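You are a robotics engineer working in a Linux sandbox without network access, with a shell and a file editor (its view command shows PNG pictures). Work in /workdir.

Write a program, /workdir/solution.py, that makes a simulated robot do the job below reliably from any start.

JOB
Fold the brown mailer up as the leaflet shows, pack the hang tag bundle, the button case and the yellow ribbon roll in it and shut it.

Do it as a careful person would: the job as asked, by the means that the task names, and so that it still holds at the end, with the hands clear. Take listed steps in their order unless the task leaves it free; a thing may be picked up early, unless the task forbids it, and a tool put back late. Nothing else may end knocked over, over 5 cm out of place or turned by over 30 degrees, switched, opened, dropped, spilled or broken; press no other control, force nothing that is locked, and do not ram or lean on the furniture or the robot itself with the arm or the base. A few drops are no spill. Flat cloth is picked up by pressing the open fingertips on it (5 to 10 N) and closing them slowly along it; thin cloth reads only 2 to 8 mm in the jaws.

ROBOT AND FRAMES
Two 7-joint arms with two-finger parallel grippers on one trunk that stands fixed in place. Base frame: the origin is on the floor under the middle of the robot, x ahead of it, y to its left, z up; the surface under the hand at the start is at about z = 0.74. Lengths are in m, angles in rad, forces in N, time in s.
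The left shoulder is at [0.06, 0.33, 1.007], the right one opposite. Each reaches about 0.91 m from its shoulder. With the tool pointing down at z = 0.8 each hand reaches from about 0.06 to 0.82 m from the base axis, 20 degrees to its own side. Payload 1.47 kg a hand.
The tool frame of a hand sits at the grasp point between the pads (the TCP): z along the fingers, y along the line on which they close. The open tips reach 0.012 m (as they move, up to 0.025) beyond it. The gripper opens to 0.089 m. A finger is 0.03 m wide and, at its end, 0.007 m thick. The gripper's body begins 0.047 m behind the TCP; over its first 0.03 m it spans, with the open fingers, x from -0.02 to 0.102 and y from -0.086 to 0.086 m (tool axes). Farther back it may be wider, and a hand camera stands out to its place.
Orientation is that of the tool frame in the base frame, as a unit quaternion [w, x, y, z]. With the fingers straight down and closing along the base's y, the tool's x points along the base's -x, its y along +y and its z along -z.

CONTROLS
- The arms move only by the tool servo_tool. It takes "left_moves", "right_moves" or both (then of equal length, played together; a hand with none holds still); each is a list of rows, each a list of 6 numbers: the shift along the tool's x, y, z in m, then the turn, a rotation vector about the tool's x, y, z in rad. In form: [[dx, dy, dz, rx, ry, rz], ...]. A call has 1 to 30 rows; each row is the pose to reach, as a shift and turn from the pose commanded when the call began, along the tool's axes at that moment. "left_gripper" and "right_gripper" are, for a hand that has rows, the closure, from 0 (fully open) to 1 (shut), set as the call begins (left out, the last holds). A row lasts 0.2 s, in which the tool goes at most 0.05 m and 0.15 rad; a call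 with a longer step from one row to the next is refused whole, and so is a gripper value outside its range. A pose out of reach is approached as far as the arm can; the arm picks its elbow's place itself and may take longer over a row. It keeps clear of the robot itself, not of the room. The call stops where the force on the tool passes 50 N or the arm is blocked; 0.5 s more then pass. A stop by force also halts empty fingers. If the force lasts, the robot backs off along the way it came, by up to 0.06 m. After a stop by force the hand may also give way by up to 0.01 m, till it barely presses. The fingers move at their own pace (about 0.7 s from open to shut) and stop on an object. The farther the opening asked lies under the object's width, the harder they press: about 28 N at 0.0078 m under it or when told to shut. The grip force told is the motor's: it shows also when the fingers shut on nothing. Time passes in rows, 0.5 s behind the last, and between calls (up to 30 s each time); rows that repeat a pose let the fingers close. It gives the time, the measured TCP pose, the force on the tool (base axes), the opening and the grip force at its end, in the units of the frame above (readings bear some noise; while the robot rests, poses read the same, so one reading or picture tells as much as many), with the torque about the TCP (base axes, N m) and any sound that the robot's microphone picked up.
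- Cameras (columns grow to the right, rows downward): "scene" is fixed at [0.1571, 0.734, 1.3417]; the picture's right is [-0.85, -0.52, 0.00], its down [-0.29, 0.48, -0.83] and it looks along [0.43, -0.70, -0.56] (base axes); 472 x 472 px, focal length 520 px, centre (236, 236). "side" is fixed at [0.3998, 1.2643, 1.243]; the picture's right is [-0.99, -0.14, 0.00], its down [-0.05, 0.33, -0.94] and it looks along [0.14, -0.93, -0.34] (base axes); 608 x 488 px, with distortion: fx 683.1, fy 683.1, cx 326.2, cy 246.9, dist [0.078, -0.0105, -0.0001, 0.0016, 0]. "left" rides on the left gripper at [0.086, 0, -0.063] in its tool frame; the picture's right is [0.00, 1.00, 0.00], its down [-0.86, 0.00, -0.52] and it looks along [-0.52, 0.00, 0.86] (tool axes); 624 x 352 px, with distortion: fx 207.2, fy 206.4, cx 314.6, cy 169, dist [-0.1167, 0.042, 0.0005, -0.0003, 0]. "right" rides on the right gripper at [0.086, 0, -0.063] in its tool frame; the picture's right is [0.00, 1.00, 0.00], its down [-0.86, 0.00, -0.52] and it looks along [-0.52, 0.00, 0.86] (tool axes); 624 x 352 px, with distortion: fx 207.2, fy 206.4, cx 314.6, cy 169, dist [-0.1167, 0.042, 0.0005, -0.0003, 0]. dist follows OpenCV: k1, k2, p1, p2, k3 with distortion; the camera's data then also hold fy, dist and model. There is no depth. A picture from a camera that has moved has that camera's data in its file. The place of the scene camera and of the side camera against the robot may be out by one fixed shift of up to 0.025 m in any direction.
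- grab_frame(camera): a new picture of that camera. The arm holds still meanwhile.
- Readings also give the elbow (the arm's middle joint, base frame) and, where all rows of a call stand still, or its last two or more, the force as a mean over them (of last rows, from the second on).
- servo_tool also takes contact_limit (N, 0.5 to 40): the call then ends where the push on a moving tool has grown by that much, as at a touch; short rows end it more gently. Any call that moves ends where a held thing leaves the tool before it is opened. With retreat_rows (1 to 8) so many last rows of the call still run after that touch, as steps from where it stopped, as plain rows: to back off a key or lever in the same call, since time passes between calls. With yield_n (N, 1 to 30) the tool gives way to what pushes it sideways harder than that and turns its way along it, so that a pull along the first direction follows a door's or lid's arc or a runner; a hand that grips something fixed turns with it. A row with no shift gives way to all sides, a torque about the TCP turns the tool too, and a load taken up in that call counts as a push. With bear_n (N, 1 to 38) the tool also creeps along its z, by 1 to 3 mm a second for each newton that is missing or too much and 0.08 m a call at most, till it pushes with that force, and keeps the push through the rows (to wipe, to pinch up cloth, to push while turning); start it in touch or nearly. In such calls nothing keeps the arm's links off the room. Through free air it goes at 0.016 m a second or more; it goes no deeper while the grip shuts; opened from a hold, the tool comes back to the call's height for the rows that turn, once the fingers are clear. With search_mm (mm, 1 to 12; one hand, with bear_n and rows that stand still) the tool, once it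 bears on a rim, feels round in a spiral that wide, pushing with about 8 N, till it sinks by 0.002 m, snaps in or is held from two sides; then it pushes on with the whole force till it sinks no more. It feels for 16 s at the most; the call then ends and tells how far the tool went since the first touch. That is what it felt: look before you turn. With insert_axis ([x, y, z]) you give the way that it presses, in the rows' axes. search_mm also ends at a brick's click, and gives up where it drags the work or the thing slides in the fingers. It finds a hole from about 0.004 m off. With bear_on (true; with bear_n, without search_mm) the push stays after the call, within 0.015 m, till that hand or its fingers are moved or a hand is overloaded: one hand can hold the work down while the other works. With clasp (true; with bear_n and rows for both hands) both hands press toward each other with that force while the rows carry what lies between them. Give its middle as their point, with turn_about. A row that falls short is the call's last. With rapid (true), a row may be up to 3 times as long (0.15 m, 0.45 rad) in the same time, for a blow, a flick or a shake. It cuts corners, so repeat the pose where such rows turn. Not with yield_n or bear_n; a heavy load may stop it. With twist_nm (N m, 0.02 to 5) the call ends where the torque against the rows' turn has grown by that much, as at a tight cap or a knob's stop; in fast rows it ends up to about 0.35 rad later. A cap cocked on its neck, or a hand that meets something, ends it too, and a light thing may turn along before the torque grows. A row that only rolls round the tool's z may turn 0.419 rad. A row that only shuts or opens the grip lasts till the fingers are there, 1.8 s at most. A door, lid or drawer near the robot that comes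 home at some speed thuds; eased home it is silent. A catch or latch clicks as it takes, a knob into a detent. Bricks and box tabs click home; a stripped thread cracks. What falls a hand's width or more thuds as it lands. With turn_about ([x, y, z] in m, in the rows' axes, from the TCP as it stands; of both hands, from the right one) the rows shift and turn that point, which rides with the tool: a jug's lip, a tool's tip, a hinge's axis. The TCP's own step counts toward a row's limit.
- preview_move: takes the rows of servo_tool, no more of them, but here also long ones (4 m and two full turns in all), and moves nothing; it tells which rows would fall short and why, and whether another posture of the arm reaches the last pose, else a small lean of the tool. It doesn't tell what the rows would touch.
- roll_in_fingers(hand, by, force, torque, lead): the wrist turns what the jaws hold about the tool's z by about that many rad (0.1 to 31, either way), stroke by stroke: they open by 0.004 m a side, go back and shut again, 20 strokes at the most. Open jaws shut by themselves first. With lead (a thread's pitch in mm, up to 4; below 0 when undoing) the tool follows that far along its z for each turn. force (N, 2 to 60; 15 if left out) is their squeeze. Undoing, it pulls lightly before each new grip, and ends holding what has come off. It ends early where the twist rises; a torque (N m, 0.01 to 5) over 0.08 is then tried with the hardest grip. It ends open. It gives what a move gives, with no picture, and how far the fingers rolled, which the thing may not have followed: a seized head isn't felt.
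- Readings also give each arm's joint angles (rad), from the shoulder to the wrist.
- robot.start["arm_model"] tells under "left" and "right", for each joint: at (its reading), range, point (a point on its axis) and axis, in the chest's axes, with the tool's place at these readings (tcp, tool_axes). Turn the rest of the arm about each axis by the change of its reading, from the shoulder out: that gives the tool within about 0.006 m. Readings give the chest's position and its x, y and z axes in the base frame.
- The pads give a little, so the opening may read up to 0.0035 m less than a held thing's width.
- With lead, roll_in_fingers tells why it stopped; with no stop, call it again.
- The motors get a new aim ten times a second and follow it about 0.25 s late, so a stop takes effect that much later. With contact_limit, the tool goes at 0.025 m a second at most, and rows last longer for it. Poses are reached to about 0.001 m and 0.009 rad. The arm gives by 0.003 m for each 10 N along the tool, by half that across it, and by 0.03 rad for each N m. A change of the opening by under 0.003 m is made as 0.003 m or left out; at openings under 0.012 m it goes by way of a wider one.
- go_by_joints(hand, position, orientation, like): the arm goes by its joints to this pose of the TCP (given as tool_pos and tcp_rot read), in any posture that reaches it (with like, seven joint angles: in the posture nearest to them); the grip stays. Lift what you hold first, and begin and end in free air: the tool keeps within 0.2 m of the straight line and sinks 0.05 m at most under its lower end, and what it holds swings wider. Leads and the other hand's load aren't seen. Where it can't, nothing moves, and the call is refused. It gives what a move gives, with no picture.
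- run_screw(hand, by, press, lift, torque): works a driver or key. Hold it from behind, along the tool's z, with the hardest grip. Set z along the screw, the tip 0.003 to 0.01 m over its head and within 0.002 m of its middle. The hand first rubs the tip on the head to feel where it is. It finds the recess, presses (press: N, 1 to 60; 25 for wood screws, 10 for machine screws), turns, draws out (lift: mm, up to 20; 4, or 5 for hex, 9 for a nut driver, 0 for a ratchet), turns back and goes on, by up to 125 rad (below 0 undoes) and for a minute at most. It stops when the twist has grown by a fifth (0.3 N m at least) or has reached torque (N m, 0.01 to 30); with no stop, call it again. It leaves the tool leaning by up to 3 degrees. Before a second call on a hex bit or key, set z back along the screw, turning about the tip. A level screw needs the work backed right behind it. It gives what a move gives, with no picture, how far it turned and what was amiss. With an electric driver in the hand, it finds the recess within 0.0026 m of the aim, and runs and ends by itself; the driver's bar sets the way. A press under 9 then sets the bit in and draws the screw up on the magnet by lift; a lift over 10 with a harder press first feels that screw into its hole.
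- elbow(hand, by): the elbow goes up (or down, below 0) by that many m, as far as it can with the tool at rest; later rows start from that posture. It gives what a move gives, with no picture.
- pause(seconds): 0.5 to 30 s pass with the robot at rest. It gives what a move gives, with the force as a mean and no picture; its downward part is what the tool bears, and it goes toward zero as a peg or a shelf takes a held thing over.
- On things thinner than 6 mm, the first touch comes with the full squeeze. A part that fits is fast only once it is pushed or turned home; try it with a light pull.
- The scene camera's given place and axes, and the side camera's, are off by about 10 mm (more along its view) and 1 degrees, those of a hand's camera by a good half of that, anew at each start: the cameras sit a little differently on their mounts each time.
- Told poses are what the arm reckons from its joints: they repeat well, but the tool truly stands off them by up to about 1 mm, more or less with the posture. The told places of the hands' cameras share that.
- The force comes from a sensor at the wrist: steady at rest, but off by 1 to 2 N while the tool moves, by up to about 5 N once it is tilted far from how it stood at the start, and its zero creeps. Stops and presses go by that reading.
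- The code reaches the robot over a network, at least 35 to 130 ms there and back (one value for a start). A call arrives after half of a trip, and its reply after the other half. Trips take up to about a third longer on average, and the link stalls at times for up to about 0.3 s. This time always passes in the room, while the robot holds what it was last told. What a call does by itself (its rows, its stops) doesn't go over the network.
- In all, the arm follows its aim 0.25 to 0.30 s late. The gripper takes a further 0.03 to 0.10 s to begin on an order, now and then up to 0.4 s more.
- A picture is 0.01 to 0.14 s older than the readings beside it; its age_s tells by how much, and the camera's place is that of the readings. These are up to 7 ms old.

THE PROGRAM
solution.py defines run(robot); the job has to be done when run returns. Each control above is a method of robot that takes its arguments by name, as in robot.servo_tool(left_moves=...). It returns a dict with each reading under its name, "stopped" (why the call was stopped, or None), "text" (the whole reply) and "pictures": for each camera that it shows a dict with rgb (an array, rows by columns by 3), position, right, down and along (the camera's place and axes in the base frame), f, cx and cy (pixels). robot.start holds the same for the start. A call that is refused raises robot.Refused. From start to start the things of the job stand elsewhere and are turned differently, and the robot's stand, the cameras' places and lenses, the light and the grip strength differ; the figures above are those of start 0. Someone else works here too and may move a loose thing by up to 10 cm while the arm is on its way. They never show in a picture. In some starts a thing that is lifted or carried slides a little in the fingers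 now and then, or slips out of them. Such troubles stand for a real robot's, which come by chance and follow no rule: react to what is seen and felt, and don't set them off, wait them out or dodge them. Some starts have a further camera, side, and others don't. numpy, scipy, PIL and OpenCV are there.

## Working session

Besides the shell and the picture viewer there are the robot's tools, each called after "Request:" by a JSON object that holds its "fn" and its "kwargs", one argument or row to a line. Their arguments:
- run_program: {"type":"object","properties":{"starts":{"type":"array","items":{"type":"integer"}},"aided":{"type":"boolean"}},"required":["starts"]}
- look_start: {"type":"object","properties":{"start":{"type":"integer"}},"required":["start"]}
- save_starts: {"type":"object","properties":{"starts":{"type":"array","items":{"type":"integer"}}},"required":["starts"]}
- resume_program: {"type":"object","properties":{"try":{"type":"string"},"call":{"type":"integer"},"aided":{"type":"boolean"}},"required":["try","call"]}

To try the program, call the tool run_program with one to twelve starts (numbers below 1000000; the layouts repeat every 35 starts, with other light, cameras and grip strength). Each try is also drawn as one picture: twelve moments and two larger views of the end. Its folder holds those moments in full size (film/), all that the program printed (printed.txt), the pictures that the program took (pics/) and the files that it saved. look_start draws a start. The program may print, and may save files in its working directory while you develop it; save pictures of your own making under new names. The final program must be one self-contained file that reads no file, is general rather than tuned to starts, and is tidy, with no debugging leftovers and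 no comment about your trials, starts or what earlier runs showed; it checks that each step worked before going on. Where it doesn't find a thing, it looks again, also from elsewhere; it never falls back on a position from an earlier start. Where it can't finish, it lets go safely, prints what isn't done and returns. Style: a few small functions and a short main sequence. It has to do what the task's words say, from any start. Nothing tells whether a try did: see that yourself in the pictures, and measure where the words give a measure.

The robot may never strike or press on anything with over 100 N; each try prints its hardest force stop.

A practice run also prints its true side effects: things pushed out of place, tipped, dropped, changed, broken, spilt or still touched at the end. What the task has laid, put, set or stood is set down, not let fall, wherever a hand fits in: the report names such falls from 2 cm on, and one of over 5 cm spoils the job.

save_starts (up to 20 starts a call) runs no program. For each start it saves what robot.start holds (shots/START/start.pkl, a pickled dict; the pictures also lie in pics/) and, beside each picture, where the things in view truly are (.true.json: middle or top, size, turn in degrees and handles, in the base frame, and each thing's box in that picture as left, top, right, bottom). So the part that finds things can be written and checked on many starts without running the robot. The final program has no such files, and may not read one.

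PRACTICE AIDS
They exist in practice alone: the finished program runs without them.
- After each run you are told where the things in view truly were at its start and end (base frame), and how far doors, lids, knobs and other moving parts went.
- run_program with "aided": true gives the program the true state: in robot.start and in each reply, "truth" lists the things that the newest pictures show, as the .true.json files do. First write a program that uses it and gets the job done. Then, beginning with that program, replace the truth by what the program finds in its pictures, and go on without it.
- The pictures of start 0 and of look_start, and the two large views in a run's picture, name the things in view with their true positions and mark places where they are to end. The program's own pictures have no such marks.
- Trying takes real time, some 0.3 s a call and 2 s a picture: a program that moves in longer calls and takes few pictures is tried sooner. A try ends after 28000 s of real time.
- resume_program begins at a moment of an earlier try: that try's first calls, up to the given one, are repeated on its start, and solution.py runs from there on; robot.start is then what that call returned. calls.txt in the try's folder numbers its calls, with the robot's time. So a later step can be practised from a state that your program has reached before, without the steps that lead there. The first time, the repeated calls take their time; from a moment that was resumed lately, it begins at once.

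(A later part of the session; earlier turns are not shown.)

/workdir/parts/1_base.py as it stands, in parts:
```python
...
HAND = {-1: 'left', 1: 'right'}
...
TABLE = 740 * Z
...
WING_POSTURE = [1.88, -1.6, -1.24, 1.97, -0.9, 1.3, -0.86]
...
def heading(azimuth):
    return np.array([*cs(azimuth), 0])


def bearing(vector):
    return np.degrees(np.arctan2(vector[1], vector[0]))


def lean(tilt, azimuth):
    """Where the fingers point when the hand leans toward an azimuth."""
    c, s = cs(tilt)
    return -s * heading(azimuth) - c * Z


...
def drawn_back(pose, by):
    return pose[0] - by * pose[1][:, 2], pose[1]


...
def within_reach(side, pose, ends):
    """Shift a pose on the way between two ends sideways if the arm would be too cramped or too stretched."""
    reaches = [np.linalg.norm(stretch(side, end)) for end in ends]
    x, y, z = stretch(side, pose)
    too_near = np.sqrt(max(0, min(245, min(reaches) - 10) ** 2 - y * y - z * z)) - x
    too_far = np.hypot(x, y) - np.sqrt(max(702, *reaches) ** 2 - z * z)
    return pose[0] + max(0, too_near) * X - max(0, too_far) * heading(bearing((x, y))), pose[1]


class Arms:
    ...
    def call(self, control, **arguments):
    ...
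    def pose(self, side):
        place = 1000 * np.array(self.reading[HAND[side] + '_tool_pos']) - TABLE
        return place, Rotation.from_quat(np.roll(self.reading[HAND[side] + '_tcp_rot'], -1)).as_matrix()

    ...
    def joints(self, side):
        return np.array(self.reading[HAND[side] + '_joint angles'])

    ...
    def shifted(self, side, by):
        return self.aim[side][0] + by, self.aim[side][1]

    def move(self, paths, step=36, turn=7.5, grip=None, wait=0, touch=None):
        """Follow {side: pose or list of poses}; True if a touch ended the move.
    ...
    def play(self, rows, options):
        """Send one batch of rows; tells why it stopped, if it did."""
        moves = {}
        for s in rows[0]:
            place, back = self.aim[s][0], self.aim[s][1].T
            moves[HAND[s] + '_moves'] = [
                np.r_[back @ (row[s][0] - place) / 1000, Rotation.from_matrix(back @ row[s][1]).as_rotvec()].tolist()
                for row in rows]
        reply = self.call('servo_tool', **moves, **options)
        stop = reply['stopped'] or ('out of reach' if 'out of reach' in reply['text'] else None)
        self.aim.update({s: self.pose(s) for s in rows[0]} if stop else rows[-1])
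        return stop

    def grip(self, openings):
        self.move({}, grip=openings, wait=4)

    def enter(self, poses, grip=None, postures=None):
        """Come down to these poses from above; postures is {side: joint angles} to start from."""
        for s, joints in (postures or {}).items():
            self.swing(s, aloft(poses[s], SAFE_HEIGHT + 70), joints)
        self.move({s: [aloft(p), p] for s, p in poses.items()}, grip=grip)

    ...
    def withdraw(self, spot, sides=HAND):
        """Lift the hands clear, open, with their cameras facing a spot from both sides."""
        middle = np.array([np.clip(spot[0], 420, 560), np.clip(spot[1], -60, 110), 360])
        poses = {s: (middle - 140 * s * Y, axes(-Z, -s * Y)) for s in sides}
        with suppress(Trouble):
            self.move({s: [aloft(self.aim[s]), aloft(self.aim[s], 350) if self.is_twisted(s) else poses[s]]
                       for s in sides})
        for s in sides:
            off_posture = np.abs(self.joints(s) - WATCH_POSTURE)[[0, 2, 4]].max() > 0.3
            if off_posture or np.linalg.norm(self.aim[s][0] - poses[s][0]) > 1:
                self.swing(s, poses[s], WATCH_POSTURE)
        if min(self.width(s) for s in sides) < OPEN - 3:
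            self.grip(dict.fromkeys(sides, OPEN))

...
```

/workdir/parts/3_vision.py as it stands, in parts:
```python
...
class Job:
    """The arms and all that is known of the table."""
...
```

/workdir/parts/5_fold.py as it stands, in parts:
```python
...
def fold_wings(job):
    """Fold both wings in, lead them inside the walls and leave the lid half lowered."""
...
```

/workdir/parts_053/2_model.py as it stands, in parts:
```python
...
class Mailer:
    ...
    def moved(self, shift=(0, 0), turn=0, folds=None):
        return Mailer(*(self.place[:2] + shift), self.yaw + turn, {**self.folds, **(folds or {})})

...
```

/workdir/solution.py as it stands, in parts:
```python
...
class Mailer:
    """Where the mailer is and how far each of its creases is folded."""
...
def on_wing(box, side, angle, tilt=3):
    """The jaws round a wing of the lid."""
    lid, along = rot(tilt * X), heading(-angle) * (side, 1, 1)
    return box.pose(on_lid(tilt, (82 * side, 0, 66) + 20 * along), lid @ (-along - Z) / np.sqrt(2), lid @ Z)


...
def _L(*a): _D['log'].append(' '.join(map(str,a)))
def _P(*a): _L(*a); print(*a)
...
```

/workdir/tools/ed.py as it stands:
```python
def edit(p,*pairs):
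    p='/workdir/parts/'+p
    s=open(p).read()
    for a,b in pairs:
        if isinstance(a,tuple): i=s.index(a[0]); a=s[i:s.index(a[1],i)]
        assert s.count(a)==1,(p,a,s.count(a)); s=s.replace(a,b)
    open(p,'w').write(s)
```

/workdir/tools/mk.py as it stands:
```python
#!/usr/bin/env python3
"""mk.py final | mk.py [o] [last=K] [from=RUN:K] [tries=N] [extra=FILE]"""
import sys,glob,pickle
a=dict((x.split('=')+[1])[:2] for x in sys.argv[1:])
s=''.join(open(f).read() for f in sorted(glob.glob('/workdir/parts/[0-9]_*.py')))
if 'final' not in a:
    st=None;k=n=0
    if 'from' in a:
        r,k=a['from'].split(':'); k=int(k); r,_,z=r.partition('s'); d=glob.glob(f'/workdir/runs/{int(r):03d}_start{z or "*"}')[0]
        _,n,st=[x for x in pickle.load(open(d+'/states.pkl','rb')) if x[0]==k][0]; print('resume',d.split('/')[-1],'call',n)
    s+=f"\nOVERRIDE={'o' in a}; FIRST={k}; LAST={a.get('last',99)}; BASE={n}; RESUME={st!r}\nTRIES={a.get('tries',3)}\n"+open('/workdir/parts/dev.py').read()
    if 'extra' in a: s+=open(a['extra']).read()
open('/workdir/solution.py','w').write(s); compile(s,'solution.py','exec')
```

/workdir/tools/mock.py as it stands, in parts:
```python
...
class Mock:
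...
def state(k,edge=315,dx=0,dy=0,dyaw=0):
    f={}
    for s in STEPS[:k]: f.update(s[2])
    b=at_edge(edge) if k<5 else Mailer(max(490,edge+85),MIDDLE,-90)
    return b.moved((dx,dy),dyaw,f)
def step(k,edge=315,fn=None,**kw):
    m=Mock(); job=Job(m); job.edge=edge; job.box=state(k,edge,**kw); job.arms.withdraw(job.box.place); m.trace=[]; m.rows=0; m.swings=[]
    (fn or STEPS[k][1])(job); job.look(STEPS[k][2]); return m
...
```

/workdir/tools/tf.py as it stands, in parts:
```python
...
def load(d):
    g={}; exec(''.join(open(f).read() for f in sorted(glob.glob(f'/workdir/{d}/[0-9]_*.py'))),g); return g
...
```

```bash
cd /workdir/tools; python3 mock.py 12; cat > /tmp/w1.py <<'E'
import sys; sys.path.insert(0,'/workdir/tools')
from mock import *
for lid in (-7,0,3,6):
  for x in (478,490,505,550):
    m=Mock(); job=Job(m); job.edge=315; b=state(12,315); job.box=b.moved((x-490,0),0,{'lid':lid,'back wall':90}); job.arms.withdraw(job.box.place); m.trace=[]
    import mock; mock.centre=lambda *a:None
    fold_wings(job)
    T=[t for t in m.trace if 'fold_wings' in t[0]]; L=sorted({t[0] for t in T})
    print(lid,x,*[[t for t in T if t[0]==l and t[1]==h][-1][2].round(1) for l in (L[1],L[3]) for h in ('left','right')])
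E
python3 /tmp/w1.py
```

```text
l fold_wings:1143G       [ 1.85 -1.51 -1.08  1.92 -0.79  1.42 -0.83] sw103 dq0.00 
l fold_wings:1143        [ 1.77 -1.63 -1.22  2.06 -0.92  1.32 -0.88] sw103 dq0.07 
l fold_wings:1144        [ 1.93 -1.69 -1.49  2.15 -1.18  1.05 -0.77] sw98 dq0.04 
l fold_wings:1145        [ 1.93 -1.69 -1.49  2.15 -1.18  1.05 -0.77] sw98 dq0.00 
l fold_wings:1146        [ 2.26 -1.4  -1.43  2.54 -2.19  1.63  1.71] sw81 dq0.11 
l fold_wings:1148        [ 2.41 -1.2  -1.78  2.75 -2.74  1.86  2.15] sw68 dq0.11 
l release_wing:1130      [ 2.41 -1.2  -1.78  2.75 -2.74  1.86  2.15] sw68 dq0.00 
l release_wing:1131      [ 2.4  -1.2  -1.69  2.91 -2.67  1.98  2.14] sw70 dq0.03 
l release_wing:1132      [ 1.7  -1.37 -0.98  2.63 -1.54  1.48  1.28] sw80 dq0.25 
l withdraw:236           [ 2.19 -0.78 -1.21  1.67 -0.74  1.76  2.51] sw60 dq0.08 
l withdraw:241G          [ 0.39 -0.06 -0.02  1.72 -0.    1.47  1.94] sw0 dq0.00 
l withdraw:243           [ 0.39 -0.06 -0.02  1.72 -0.    1.47  1.94] sw0 dq0.00 
l withdraw:236           [ 0.39 -0.06 -0.02  1.72 -0.    1.47  1.94] sw0 dq0.08 
l withdraw:243           [ 0.39 -0.06 -0.02  1.72 -0.    1.47  1.94] sw0 dq0.00 
r fold_wings:1143G       [ 1.92 -1.48 -1.09  1.95 -0.82  1.33 -0.75] sw100 dq0.00 
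r fold_wings:1143        [ 1.85 -1.6  -1.25  2.1  -0.95  1.23 -0.8 ] sw100 dq0.07 
r fold_wings:1144        [ 2.05 -1.64 -1.52  2.13 -1.21  0.95 -0.68] sw95 dq0.04 
r fold_wings:1145        [ 2.05 -1.64 -1.52  2.13 -1.21  0.95 -0.68] sw95 dq0.00 
r fold_wings:1146        [ 2.45 -1.3  -1.47  2.42 -2.13  1.63  1.81] sw76 dq0.12 
r fold_wings:1148        [ 2.65 -1.13 -1.79  2.62 -2.59  1.89  2.23] sw63 dq0.09 
r release_wing:1130      [ 2.65 -1.13 -1.79  2.62 -2.59  1.89  2.23] sw63 dq0.00 
r release_wing:1131      [ 2.65 -1.13 -1.68  2.76 -2.5   2.01  2.24] sw65 dq0.03 
r release_wing:1132      [ 1.97 -1.42 -1.    2.57 -1.62  1.66  1.41] sw85 dq0.21 
r withdraw:236           [ 2.06 -1.29 -0.78  2.33 -1.41  1.78  1.32] sw86 dq0.11 
r withdraw:241G          [ 0.44  0.01  0.03  1.64 -0.    1.48  2.03] sw0 dq0.00 
r withdraw:243           [ 0.44  0.01  0.03  1.64 -0.    1.48  2.03] sw0 dq0.00 
r fold_wings:1150        [0.47 0.18 0.14 1.88 0.18 0.97 0.51] sw2 dq0.11 
r fold_wings:1151        [0.47 0.21 0.14 1.94 0.18 0.89 0.5 ] sw2 dq0.02 
r fold_wings:1153        [0.49 0.16 0.16 2.08 0.2  0.78 0.51] sw2 dq0.03 
r fold_wings:1154        [0.47 0.21 0.14 1.92 0.18 0.9  0.5 ] sw2 dq0.03 
r withdraw:236           [ 0.45  0.01  0.02  1.64 -0.    1.48  2.03] sw0 dq0.11 
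r withdraw:243           [ 0.45  0.01  0.02  1.64 -0.    1.48  2.03] sw0 dq0.00 
63.46000000000001
s
left fold_wings:1143 [490. 165. 360.]->[433. 280. 540.]->[532. 250. 340.] low318 dq2.8
right fold_wings:1143 [ 490. -115.  360.]->[ 439. -243.  549.]->[ 532. -200.  340.] low318 dq2.8
right withdraw:241 [ 456. -175.  350.]->[ 403. -216.  461.]->[ 490. -115.  360.] low330 dq1.6
left withdraw:241 [490. 165. 360.]->[441. 188. 472.]->[490. 165. 360.] low335 dq1.8
-7 478 [ 2.  -1.4 -1.1  1.6 -0.7  1.6 -0.8] [ 2.1 -1.4 -1.2  1.7 -0.7  1.5 -0.7] [ 2.  -1.7 -1.5  2.  -1.   1.2 -0.7] [ 2.1 -1.6 -1.5  2.  -1.   1.1 -0.7]
-7 490 [ 2.  -1.4 -1.2  1.6 -0.7  1.6 -0.8] [ 2.1 -1.4 -1.2  1.6 -0.7  1.5 -0.7] [ 2.1 -1.7 -1.5  1.9 -1.   1.2 -0.8] [ 2.2 -1.6 -1.5  1.9 -1.   1.1 -0.7]
-7 505 [ 2.1 -1.4 -1.2  1.5 -0.7  1.6 -0.8] [ 2.2 -1.4 -1.2  1.6 -0.7  1.5 -0.8] [ 2.1 -1.6 -1.5  1.9 -1.   1.2 -0.8] [ 2.2 -1.6 -1.5  1.9 -1.   1.1 -0.7]
-7 550 [ 2.2 -1.4 -1.2  1.3 -0.7  1.6 -0.9] [ 2.3 -1.4 -1.2  1.3 -0.7  1.6 -0.8] [ 2.2 -1.6 -1.5  1.7 -1.   1.2 -0.8] [ 2.3 -1.6 -1.5  1.7 -1.   1.2 -0.8]
0 478 [ 1.9 -1.5 -1.1  1.8 -0.7  1.5 -0.8] [ 2.  -1.5 -1.1  1.9 -0.8  1.4 -0.7] [ 2.  -1.7 -1.5  2.1 -1.1  1.1 -0.7] [ 2.1 -1.6 -1.5  2.1 -1.1  1.  -0.7]
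0 490 [ 1.9 -1.5 -1.1  1.8 -0.7  1.5 -0.8] [ 2.  -1.4 -1.1  1.8 -0.8  1.4 -0.7] [ 2.  -1.7 -1.5  2.1 -1.1  1.1 -0.8] [ 2.1 -1.6 -1.5  2.1 -1.1  1.  -0.7]
0 505 [ 2.  -1.5 -1.1  1.7 -0.8  1.5 -0.8] [ 2.  -1.4 -1.1  1.8 -0.8  1.4 -0.8] [ 2.  -1.7 -1.5  2.  -1.1  1.1 -0.8] [ 2.1 -1.6 -1.5  2.  -1.1  1.  -0.7]
0 550 [ 2.1 -1.4 -1.2  1.5 -0.8  1.5 -0.9] [ 2.2 -1.4 -1.2  1.6 -0.8  1.4 -0.8] [ 2.1 -1.6 -1.5  1.8 -1.1  1.1 -0.9] [ 2.2 -1.6 -1.5  1.8 -1.1  1.1 -0.8]
3 478 [ 1.8 -1.5 -1.1  1.9 -0.8  1.4 -0.8] [ 1.9 -1.5 -1.1  1.9 -0.8  1.4 -0.7] [ 1.9 -1.7 -1.5  2.2 -1.2  1.1 -0.8] [ 2.  -1.6 -1.5  2.1 -1.2  1.  -0.7]
3 490 [ 1.9 -1.5 -1.1  1.9 -0.8  1.4 -0.8] [ 2.  -1.5 -1.1  1.9 -0.8  1.4 -0.8] [ 2.  -1.7 -1.5  2.1 -1.1  1.1 -0.8] [ 2.1 -1.6 -1.5  2.1 -1.2  1.  -0.7]
3 505 [ 1.9 -1.5 -1.1  1.8 -0.8  1.4 -0.8] [ 2.  -1.5 -1.1  1.8 -0.8  1.4 -0.8] [ 2.  -1.7 -1.5  2.1 -1.1  1.1 -0.8] [ 2.1 -1.6 -1.5  2.  -1.2  1.  -0.7]
3 550 [ 2.  -1.4 -1.1  1.6 -0.8  1.5 -0.9] [ 2.1 -1.4 -1.2  1.7 -0.8  1.4 -0.8] [ 2.1 -1.7 -1.5  1.9 -1.1  1.1 -0.9] [ 2.2 -1.6 -1.5  1.9 -1.1  1.  -0.8]
6 478 [ 1.8 -1.5 -1.1  2.  -0.8  1.4 -0.8] [ 1.9 -1.5 -1.1  2.  -0.8  1.3 -0.7] [ 1.9 -1.7 -1.5  2.2 -1.2  1.  -0.8] [ 2.  -1.6 -1.5  2.2 -1.2  0.9 -0.7]
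6 490 [ 1.8 -1.5 -1.1  1.9 -0.8  1.4 -0.8] [ 1.9 -1.5 -1.1  2.  -0.8  1.3 -0.8] [ 1.9 -1.7 -1.5  2.2 -1.2  1.  -0.8] [ 2.  -1.6 -1.5  2.1 -1.2  0.9 -0.7]
6 505 [ 1.9 -1.5 -1.1  1.9 -0.8  1.4 -0.9] [ 1.9 -1.5 -1.1  1.9 -0.8  1.3 -0.8] [ 2.  -1.7 -1.5  2.1 -1.2  1.  -0.8] [ 2.1 -1.6 -1.5  2.1 -1.2  1.  -0.7]
6 550 [ 2.  -1.5 -1.1  1.7 -0.8  1.4 -0.9] [ 2.1 -1.4 -1.1  1.7 -0.8  1.3 -0.8] [ 2.1 -1.7 -1.5  1.9 -1.1  1.1 -0.9] [ 2.2 -1.6 -1.5  1.9 -1.2  1.  -0.8]
```

```bash
cd /workdir/tools; python3 - <<'E'
from ed import edit
edit('1_base.py',
("""    too_near = np.sqrt(max(0, min(245, min(reaches) - 10) ** 2 - y * y - z * z)) - x
    too_far = np.hypot(x, y) - np.sqrt(max(702, *reaches) ** 2 - z * z)
    return pose[0] + max(0, too_near) * X - max(0, too_far) * heading(bearing((x, y))), pose[1]
""","""    flat = np.sqrt(max(0, np.clip(x * x + y * y + z * z, min(245, *reaches) ** 2, max(702, *reaches) ** 2) - z * z))
    return pose[0] + (flat - np.hypot(x, y)) * heading(bearing((x, y))), pose[1]
"""),
("""        self.aim.update({s: self.pose(s) for s in rows[0]} if stop else rows[-1])
""","""        self.aim.update({s: self.pose(s) for s in (HAND if reply['stopped'] else rows[0])} if stop else rows[-1])
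"""),
("np.linalg.norm(self.aim[s][0] - poses[s][0]) > 1:","np.linalg.norm(self.pose(s)[0] - poses[s][0]) > 2.5:"))
E
grep -rh "commanded pose" ../runs/05[0-4]*/log.txt | sed 's/[0-9]\+/N/g' | sort | uniq -c | sort -rn | head; ls ../shots | head -50 | tr '\n' ' '; ls ../exp | tail; grep -n "as was asked" -B2 -A2 ../runs/054_start33/log.txt | cut -c1-260 | head -30
```

```text
     56    ! servo_tool stopped in row N (right hand): the force on the tool changed by as much as was asked; the commanded pose now lies on the row's line, as far along as the tool got
     38    ! servo_tool stopped in row N (right hand): the held thing left the tool; the commanded pose is now the measured one
     33    ! servo_tool stopped in row N (left hand): the held thing left the tool; the commanded pose is now the measured one
     25    ! servo_tool stopped in row N (left hand): the force on the tool changed by as much as was asked; the commanded pose now lies on the row's line, as far along as the tool got
      5   #N TROUBLE a move was cut short: stopped in row N (left hand): the arm was blocked (arm near the other arm); the commanded pose is now the measured one
      5    ! servo_tool stopped in row N (left hand): the arm was blocked (arm near the other arm); the commanded pose is now the measured one
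      3   #N TROUBLE a move was cut short: stopped in row N (left hand): the force on the tool passed its limit at N N (the readings are from after the stop); the commanded pose is now the measured one
      3    ! servo_tool stopped in row N (left hand): the force on the tool passed its limit at N N (the readings are from after the stop); the commanded pose is now the measured one
      2   #N TROUBLE a move was cut short: stopped in row N (right hand): the force on the tool passed its limit at N N (the readings are from after the stop); the commanded pose is now the measured one
      2    ! servo_tool stopped in row N (right hand): the force on the tool passed its limit at N N (the readings are from after the stop); the commanded pose is now the measured one
0 1 10 11 12 13 14 15 16 17 18 19 2 20 21 22 23 24 25 26 27 28 29 3 30 31 32 33 34 4 5 6 7 8 9 e4.py
e5.py
e6.py
e7.py
e8.py
s1.py
s2.py
s3.py
x1.py
x2.py
14-#18 pick_up:636 l[-422   60   35]F[ 0.1 -0.2 -0.1]w52 m[-1  1]y0t0  @[498 417  38]y152t0
15-#19 park:680 l[-448   61   15]F[ 0.  -0.2 -0.3]w52 m[-1  1]y0t0  @[500 443  18]y153t0
16:   ! servo_tool stopped in row 7 (left hand): the force on the tool changed by as much as was asked; the commanded pose now lies on the row's line, as far along as the tool got
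17-#20 set_down:649 l[-448   61    5]F[-0.2  0.1  0.4]w52 m[-1  1]y0t0  @[500 443   8]y152t0
18-#21 set_down:651 l[-448   62    8]F[-0.1 -0.   0.3]w66 m[-1  1]y0t0  @[500 443   8]y152t0
--
26-#33 pick_up:636 r[315  70  35]F[-0.3  0.4 -0.3]w47 m[-1  1]y0t0  @[ 489 -326   39]y-37t0
27-#34 park:680 r[381  93  14]F[-0.6  0.4  0. ]w47 m[-1  1]y0t0  @[ 510 -393   18]y-37t0
28:   ! servo_tool stopped in row 7 (right hand): the force on the tool changed by as much as was asked; the commanded pose now lies on the row's line, as far along as the tool got
29-#35 set_down:649 r[382  93   4]F[-0.4  0.5  0.5]w47 m[-1  1]y0t0  @[ 510 -393    8]y-37t0
30-#36 set_down:651 r[382  94   7]F[-0.3  0.2  0.3]w61 m[-1  1]y0t0  @[ 510 -393    8]y-37t0
--
38-#48 pick_up:636 r[206 172  34]F[ 0.1 -0.6 -0.4]w53 m[-1  1]y0t0  @[ 591 -216   39]y-40t0
39-#49 park:680 r[376 223  14]F[ 0.  -0.6 -0.1]w53 m[-1  1]y0t0  @[ 635 -388   18]y-40t0
40:   ! servo_tool stopped in row 8 (right hand): the force on the tool changed by as much as was asked; the commanded pose now lies on the row's line, as far along as the tool got
41-#50 set_down:649 r[376 223   4]F[-0.1 -0.4  0.1]w53 m[-1  1]y0t0  @[ 635 -388    9]y-40t0
42-#51 set_down:651 r[376 223   7]F[-0.1 -0.7  0.1]w67 m[-1  1]y0t0  @[ 635 -388    8]y-40t0
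--
219-#302 lay_in:720 l[ 0 -4 84]F[-0.5  0.  -1.2]w52 m[-1  2]y-0t0 eRF90 Ri99 Rt81 @[493  23  87]y1t0
220-#303 lay_in:722 l[ 0  2 26]F[-0.5 -0.2 -1. ]w52 m[-1  2]y-0t0 eRF90 Ri99 Rt81 @[499  23  28]y1t0
221:   ! servo_tool stopped in row 11 (left hand): the force on the tool changed by as much as was asked; the commanded pose now lies on the row's line, as far along as the tool got
222-#304 set_down:649 l[0 2 8]F[-1.  -0.2  0. ]w52 m[-1  2]y-0t0 eRF90 Ri99 Rt81 @[499  23  11]y1t0
223-#305 set_down:651 l[ 0  2 11]F[-0.9 -0.4 -0.4]w66 m[-1  2]y-0t0 eRF90 Ri99 Rt81 @[499  23  11]y1t0
--
247-#337 lay_in:720 r[ 0 -4 84]F[ 0.3 -0.5 -0.9]w47 m[-1  1]y-0t0 eRF90 Ri99 Rt81 @[480  24  88]y-179t0
248-#338 lay_in:722 r[ 0  2 41]F[ 0.5 -0.4 -1. ]w47 m[-1  1]y-0t0 eRF90 Ri99 Rt81 @[486  24  45]y-179t0
249:   ! servo_tool stopped in row 11 (right hand): the force on the tool changed by as much as was asked; the commanded pose now lies on the row's line, as far along as the tool got
250-#339 set_down:649 r[-1  2 24]F[ 0.1 -0.4 -0.2]w47 m[-1  1]y-0t0 eRF90 Ri99 Rt81 @[487  24  27]y-179t0
251-#340 set_down:651 r[-1  2 26]F[ 0.4 -0.5 -0.5]w61 m[-1  1]y-0t0 eRF90 Ri99 Rt81 @[486  24  27]y-179t0
--
```

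```bash
cd /workdir/tools; python3 - <<'E'
from ed import edit
edit('1_base.py',
("""    flat = np.sqrt(max(0, np.clip(x * x + y * y + z * z, min(245, *reaches) ** 2, max(702, *reaches) ** 2) - z * z))
    return pose[0] + (flat - np.hypot(x, y)) * heading(bearing((x, y))), pose[1]
""","""    least_x = np.sqrt(max(0, min(245, min(reaches) - 10) ** 2 - y * y - z * z))
    too_near = least_x - x if abs(x) < least_x else 0
    too_far = max(0, np.hypot(x, y) - np.sqrt(max(702, *reaches) ** 2 - z * z))
    return pose[0] + too_near * X - too_far * heading(bearing((x, y))), pose[1]
"""))
E
cat > /tmp/w2.py <<'E'
import sys; sys.path.insert(0,'/workdir/tools')
import mock; from mock import *
o=mock.within_reach; H={}
def wr(s,p,e):
    q=o(s,p,e); d=np.linalg.norm(q[0]-p[0])
    if d>0.5:
        f=sys._getframe(1)
        while f.f_code.co_name in('move','<dictcomp>','<listcomp>','enter','grip'): f=f.f_back
        k=f'{f.f_code.co_name}:{f.f_lineno} s{s}'; H[k]=max(H.get(k,(0,0)),(round(d),round(p[0][2])))
    return q
mock.within_reach=wr
for k in (1,2,3,4,5,6,7,8,9,11,12,13):
  for e in (265,365,465):
    H.clear(); step(k,e)
    if H: print(k,e,H)
E
python3 /tmp/w2.py; cat ../exp/x2.py | head -40
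```

```text
5 265 {'fold_ears:970 s1': (33, 80)}
5 365 {'fold_ears:970 s1': (33, 80)}
6 265 {'fold_ears:970 s-1': (25, 80)}
6 365 {'fold_ears:970 s-1': (25, 80)}
12 265 {'release_wing:1133 s-1': (52, 151)}
12 365 {'release_wing:1133 s-1': (52, 151)}
def _run(robot):
    job=Job(robot); arms=job.arms; b=Mailer(490,25,-90)
    def T(tag,f,*a):
        t=arms.reading['clock']
        try: f(*a)
        except Trouble: pass
        print(tag,round(arms.reading['clock']-t,1),*[np.round(arms.joints(s),1) for s in HAND])
    for s in HAND: T('survey',arms.swing,s,(np.array([370, -170 * s, 340]), axes(-Z, -X)), SURVEY_POSTURE)
    T('watch',arms.withdraw,b.place)
    for s in HAND:
        T('side',arms.swing,s,aloft(at_side(b,s,260,70,55,0),320),SIDE_POSTURE)
        T('down',arms.move,{s:[raised(at_side(b,s,x,z,t,w),30) for x,z,t,w in((260,70,55,0),(131,54,55,48),(97,50,27,48),(96,47,0,48))]})
        T('watch',arms.withdraw,b.place)
    for s in HAND: T('wing',arms.swing,s,aloft(drawn_back(on_wing(b,s,0,0),150),320),WING_POSTURE)
    T('watch',arms.withdraw,b.place)
```

```bash
cd /workdir; grep -n "least_x" parts/1_base.py; python3 - <<'E'
import pickle
print({s:round(pickle.load(open(f'shots/{s}/start.pkl','rb'))['left_tool_pos'][0],4) for s in range(8)})
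E
cat > exp/x3.py <<'E'
def _run(robot):
    job=Job(robot); arms=job.arms
    V=_IDS.index(round(robot.start['left_tool_pos'][0],4))
    drop=[0,-0.05,-0.12][V%3]
    def show(tag): _L(tag,*[f"{np.round(arms.joints(s),1)} e{np.round(1e3*np.array(arms.reading[HAND[s]+'_elbow'])-TABLE).astype(int)}" for s in HAND])
    for x,tilt,a0 in ([(480,5,0),(505,0,40)],[(550,3,0),(520,3,0)])[V//3]:
        box=job.box=Mailer(x,25,-90); _P('---',drop,x,tilt,a0)
        arms.withdraw(box.place)
        try:
            start={s:on_wing(box,s,a0,tilt) for s in HAND}
            arms.enter({s:drawn_back(start[s],150) for s in HAND},{-1:50,1:50},dict.fromkeys(HAND,WING_POSTURE)); show('back ')
            arms.move(start,step=20); show('start')
            if drop:
                for s in HAND: arms.call('elbow',hand=HAND[s],by=drop)
                show('elbow')
            arms.grip({-1:0,1:0}); show('grip ')
            for a in np.linspace(a0,93,5)[1:]:
                arms.move({s:on_wing(box,s,a) for s in HAND},step=10); show(f'a{a:4.0f}')
            arms.move({s:[on_wing(box,s,93,t) for t in (10,20,30)] for s in HAND},step=8); show('tilt ')
            for s in (1,-1):
                arms.move({s:drawn_back(on_wing(box,s,90,30),60)},step=15); show('rel1 ')
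                arms.move({s:[arms.shifted(s,box.turn@(55*s,0,0)),box.pose((200*s,-20,220),lean(35,-90),Y)]}); show('rel2 ')
                arms.withdraw(box.place,[s])
            _P('OK')
        except Trouble: show('fail ')
E
python3 - <<'E'
import pickle
ids=[round(pickle.load(open(f'/workdir/shots/{s}/start.pkl','rb'))['left_tool_pos'][0],4) for s in range(6)]
open('/workdir/exp/x3.py','a').write(f'_IDS={ids}\n')
E
tools/mk.py extra=exp/x3.py; tail -3 solution.py
```

```text
132:    least_x = np.sqrt(max(0, min(245, min(reaches) - 10) ** 2 - y * y - z * z))
133:    too_near = least_x - x if abs(x) < least_x else 0
{0: 0.4136, 1: 0.4129, 2: 0.4155, 3: 0.4452, 4: 0.3805, 5: 0.4921, 6: 0.3894, 7: 0.4438}
            _P('OK')
        except Trouble: show('fail ')
_IDS=[0.4136, 0.4129, 0.4155, 0.4452, 0.3805, 0.4921]
```

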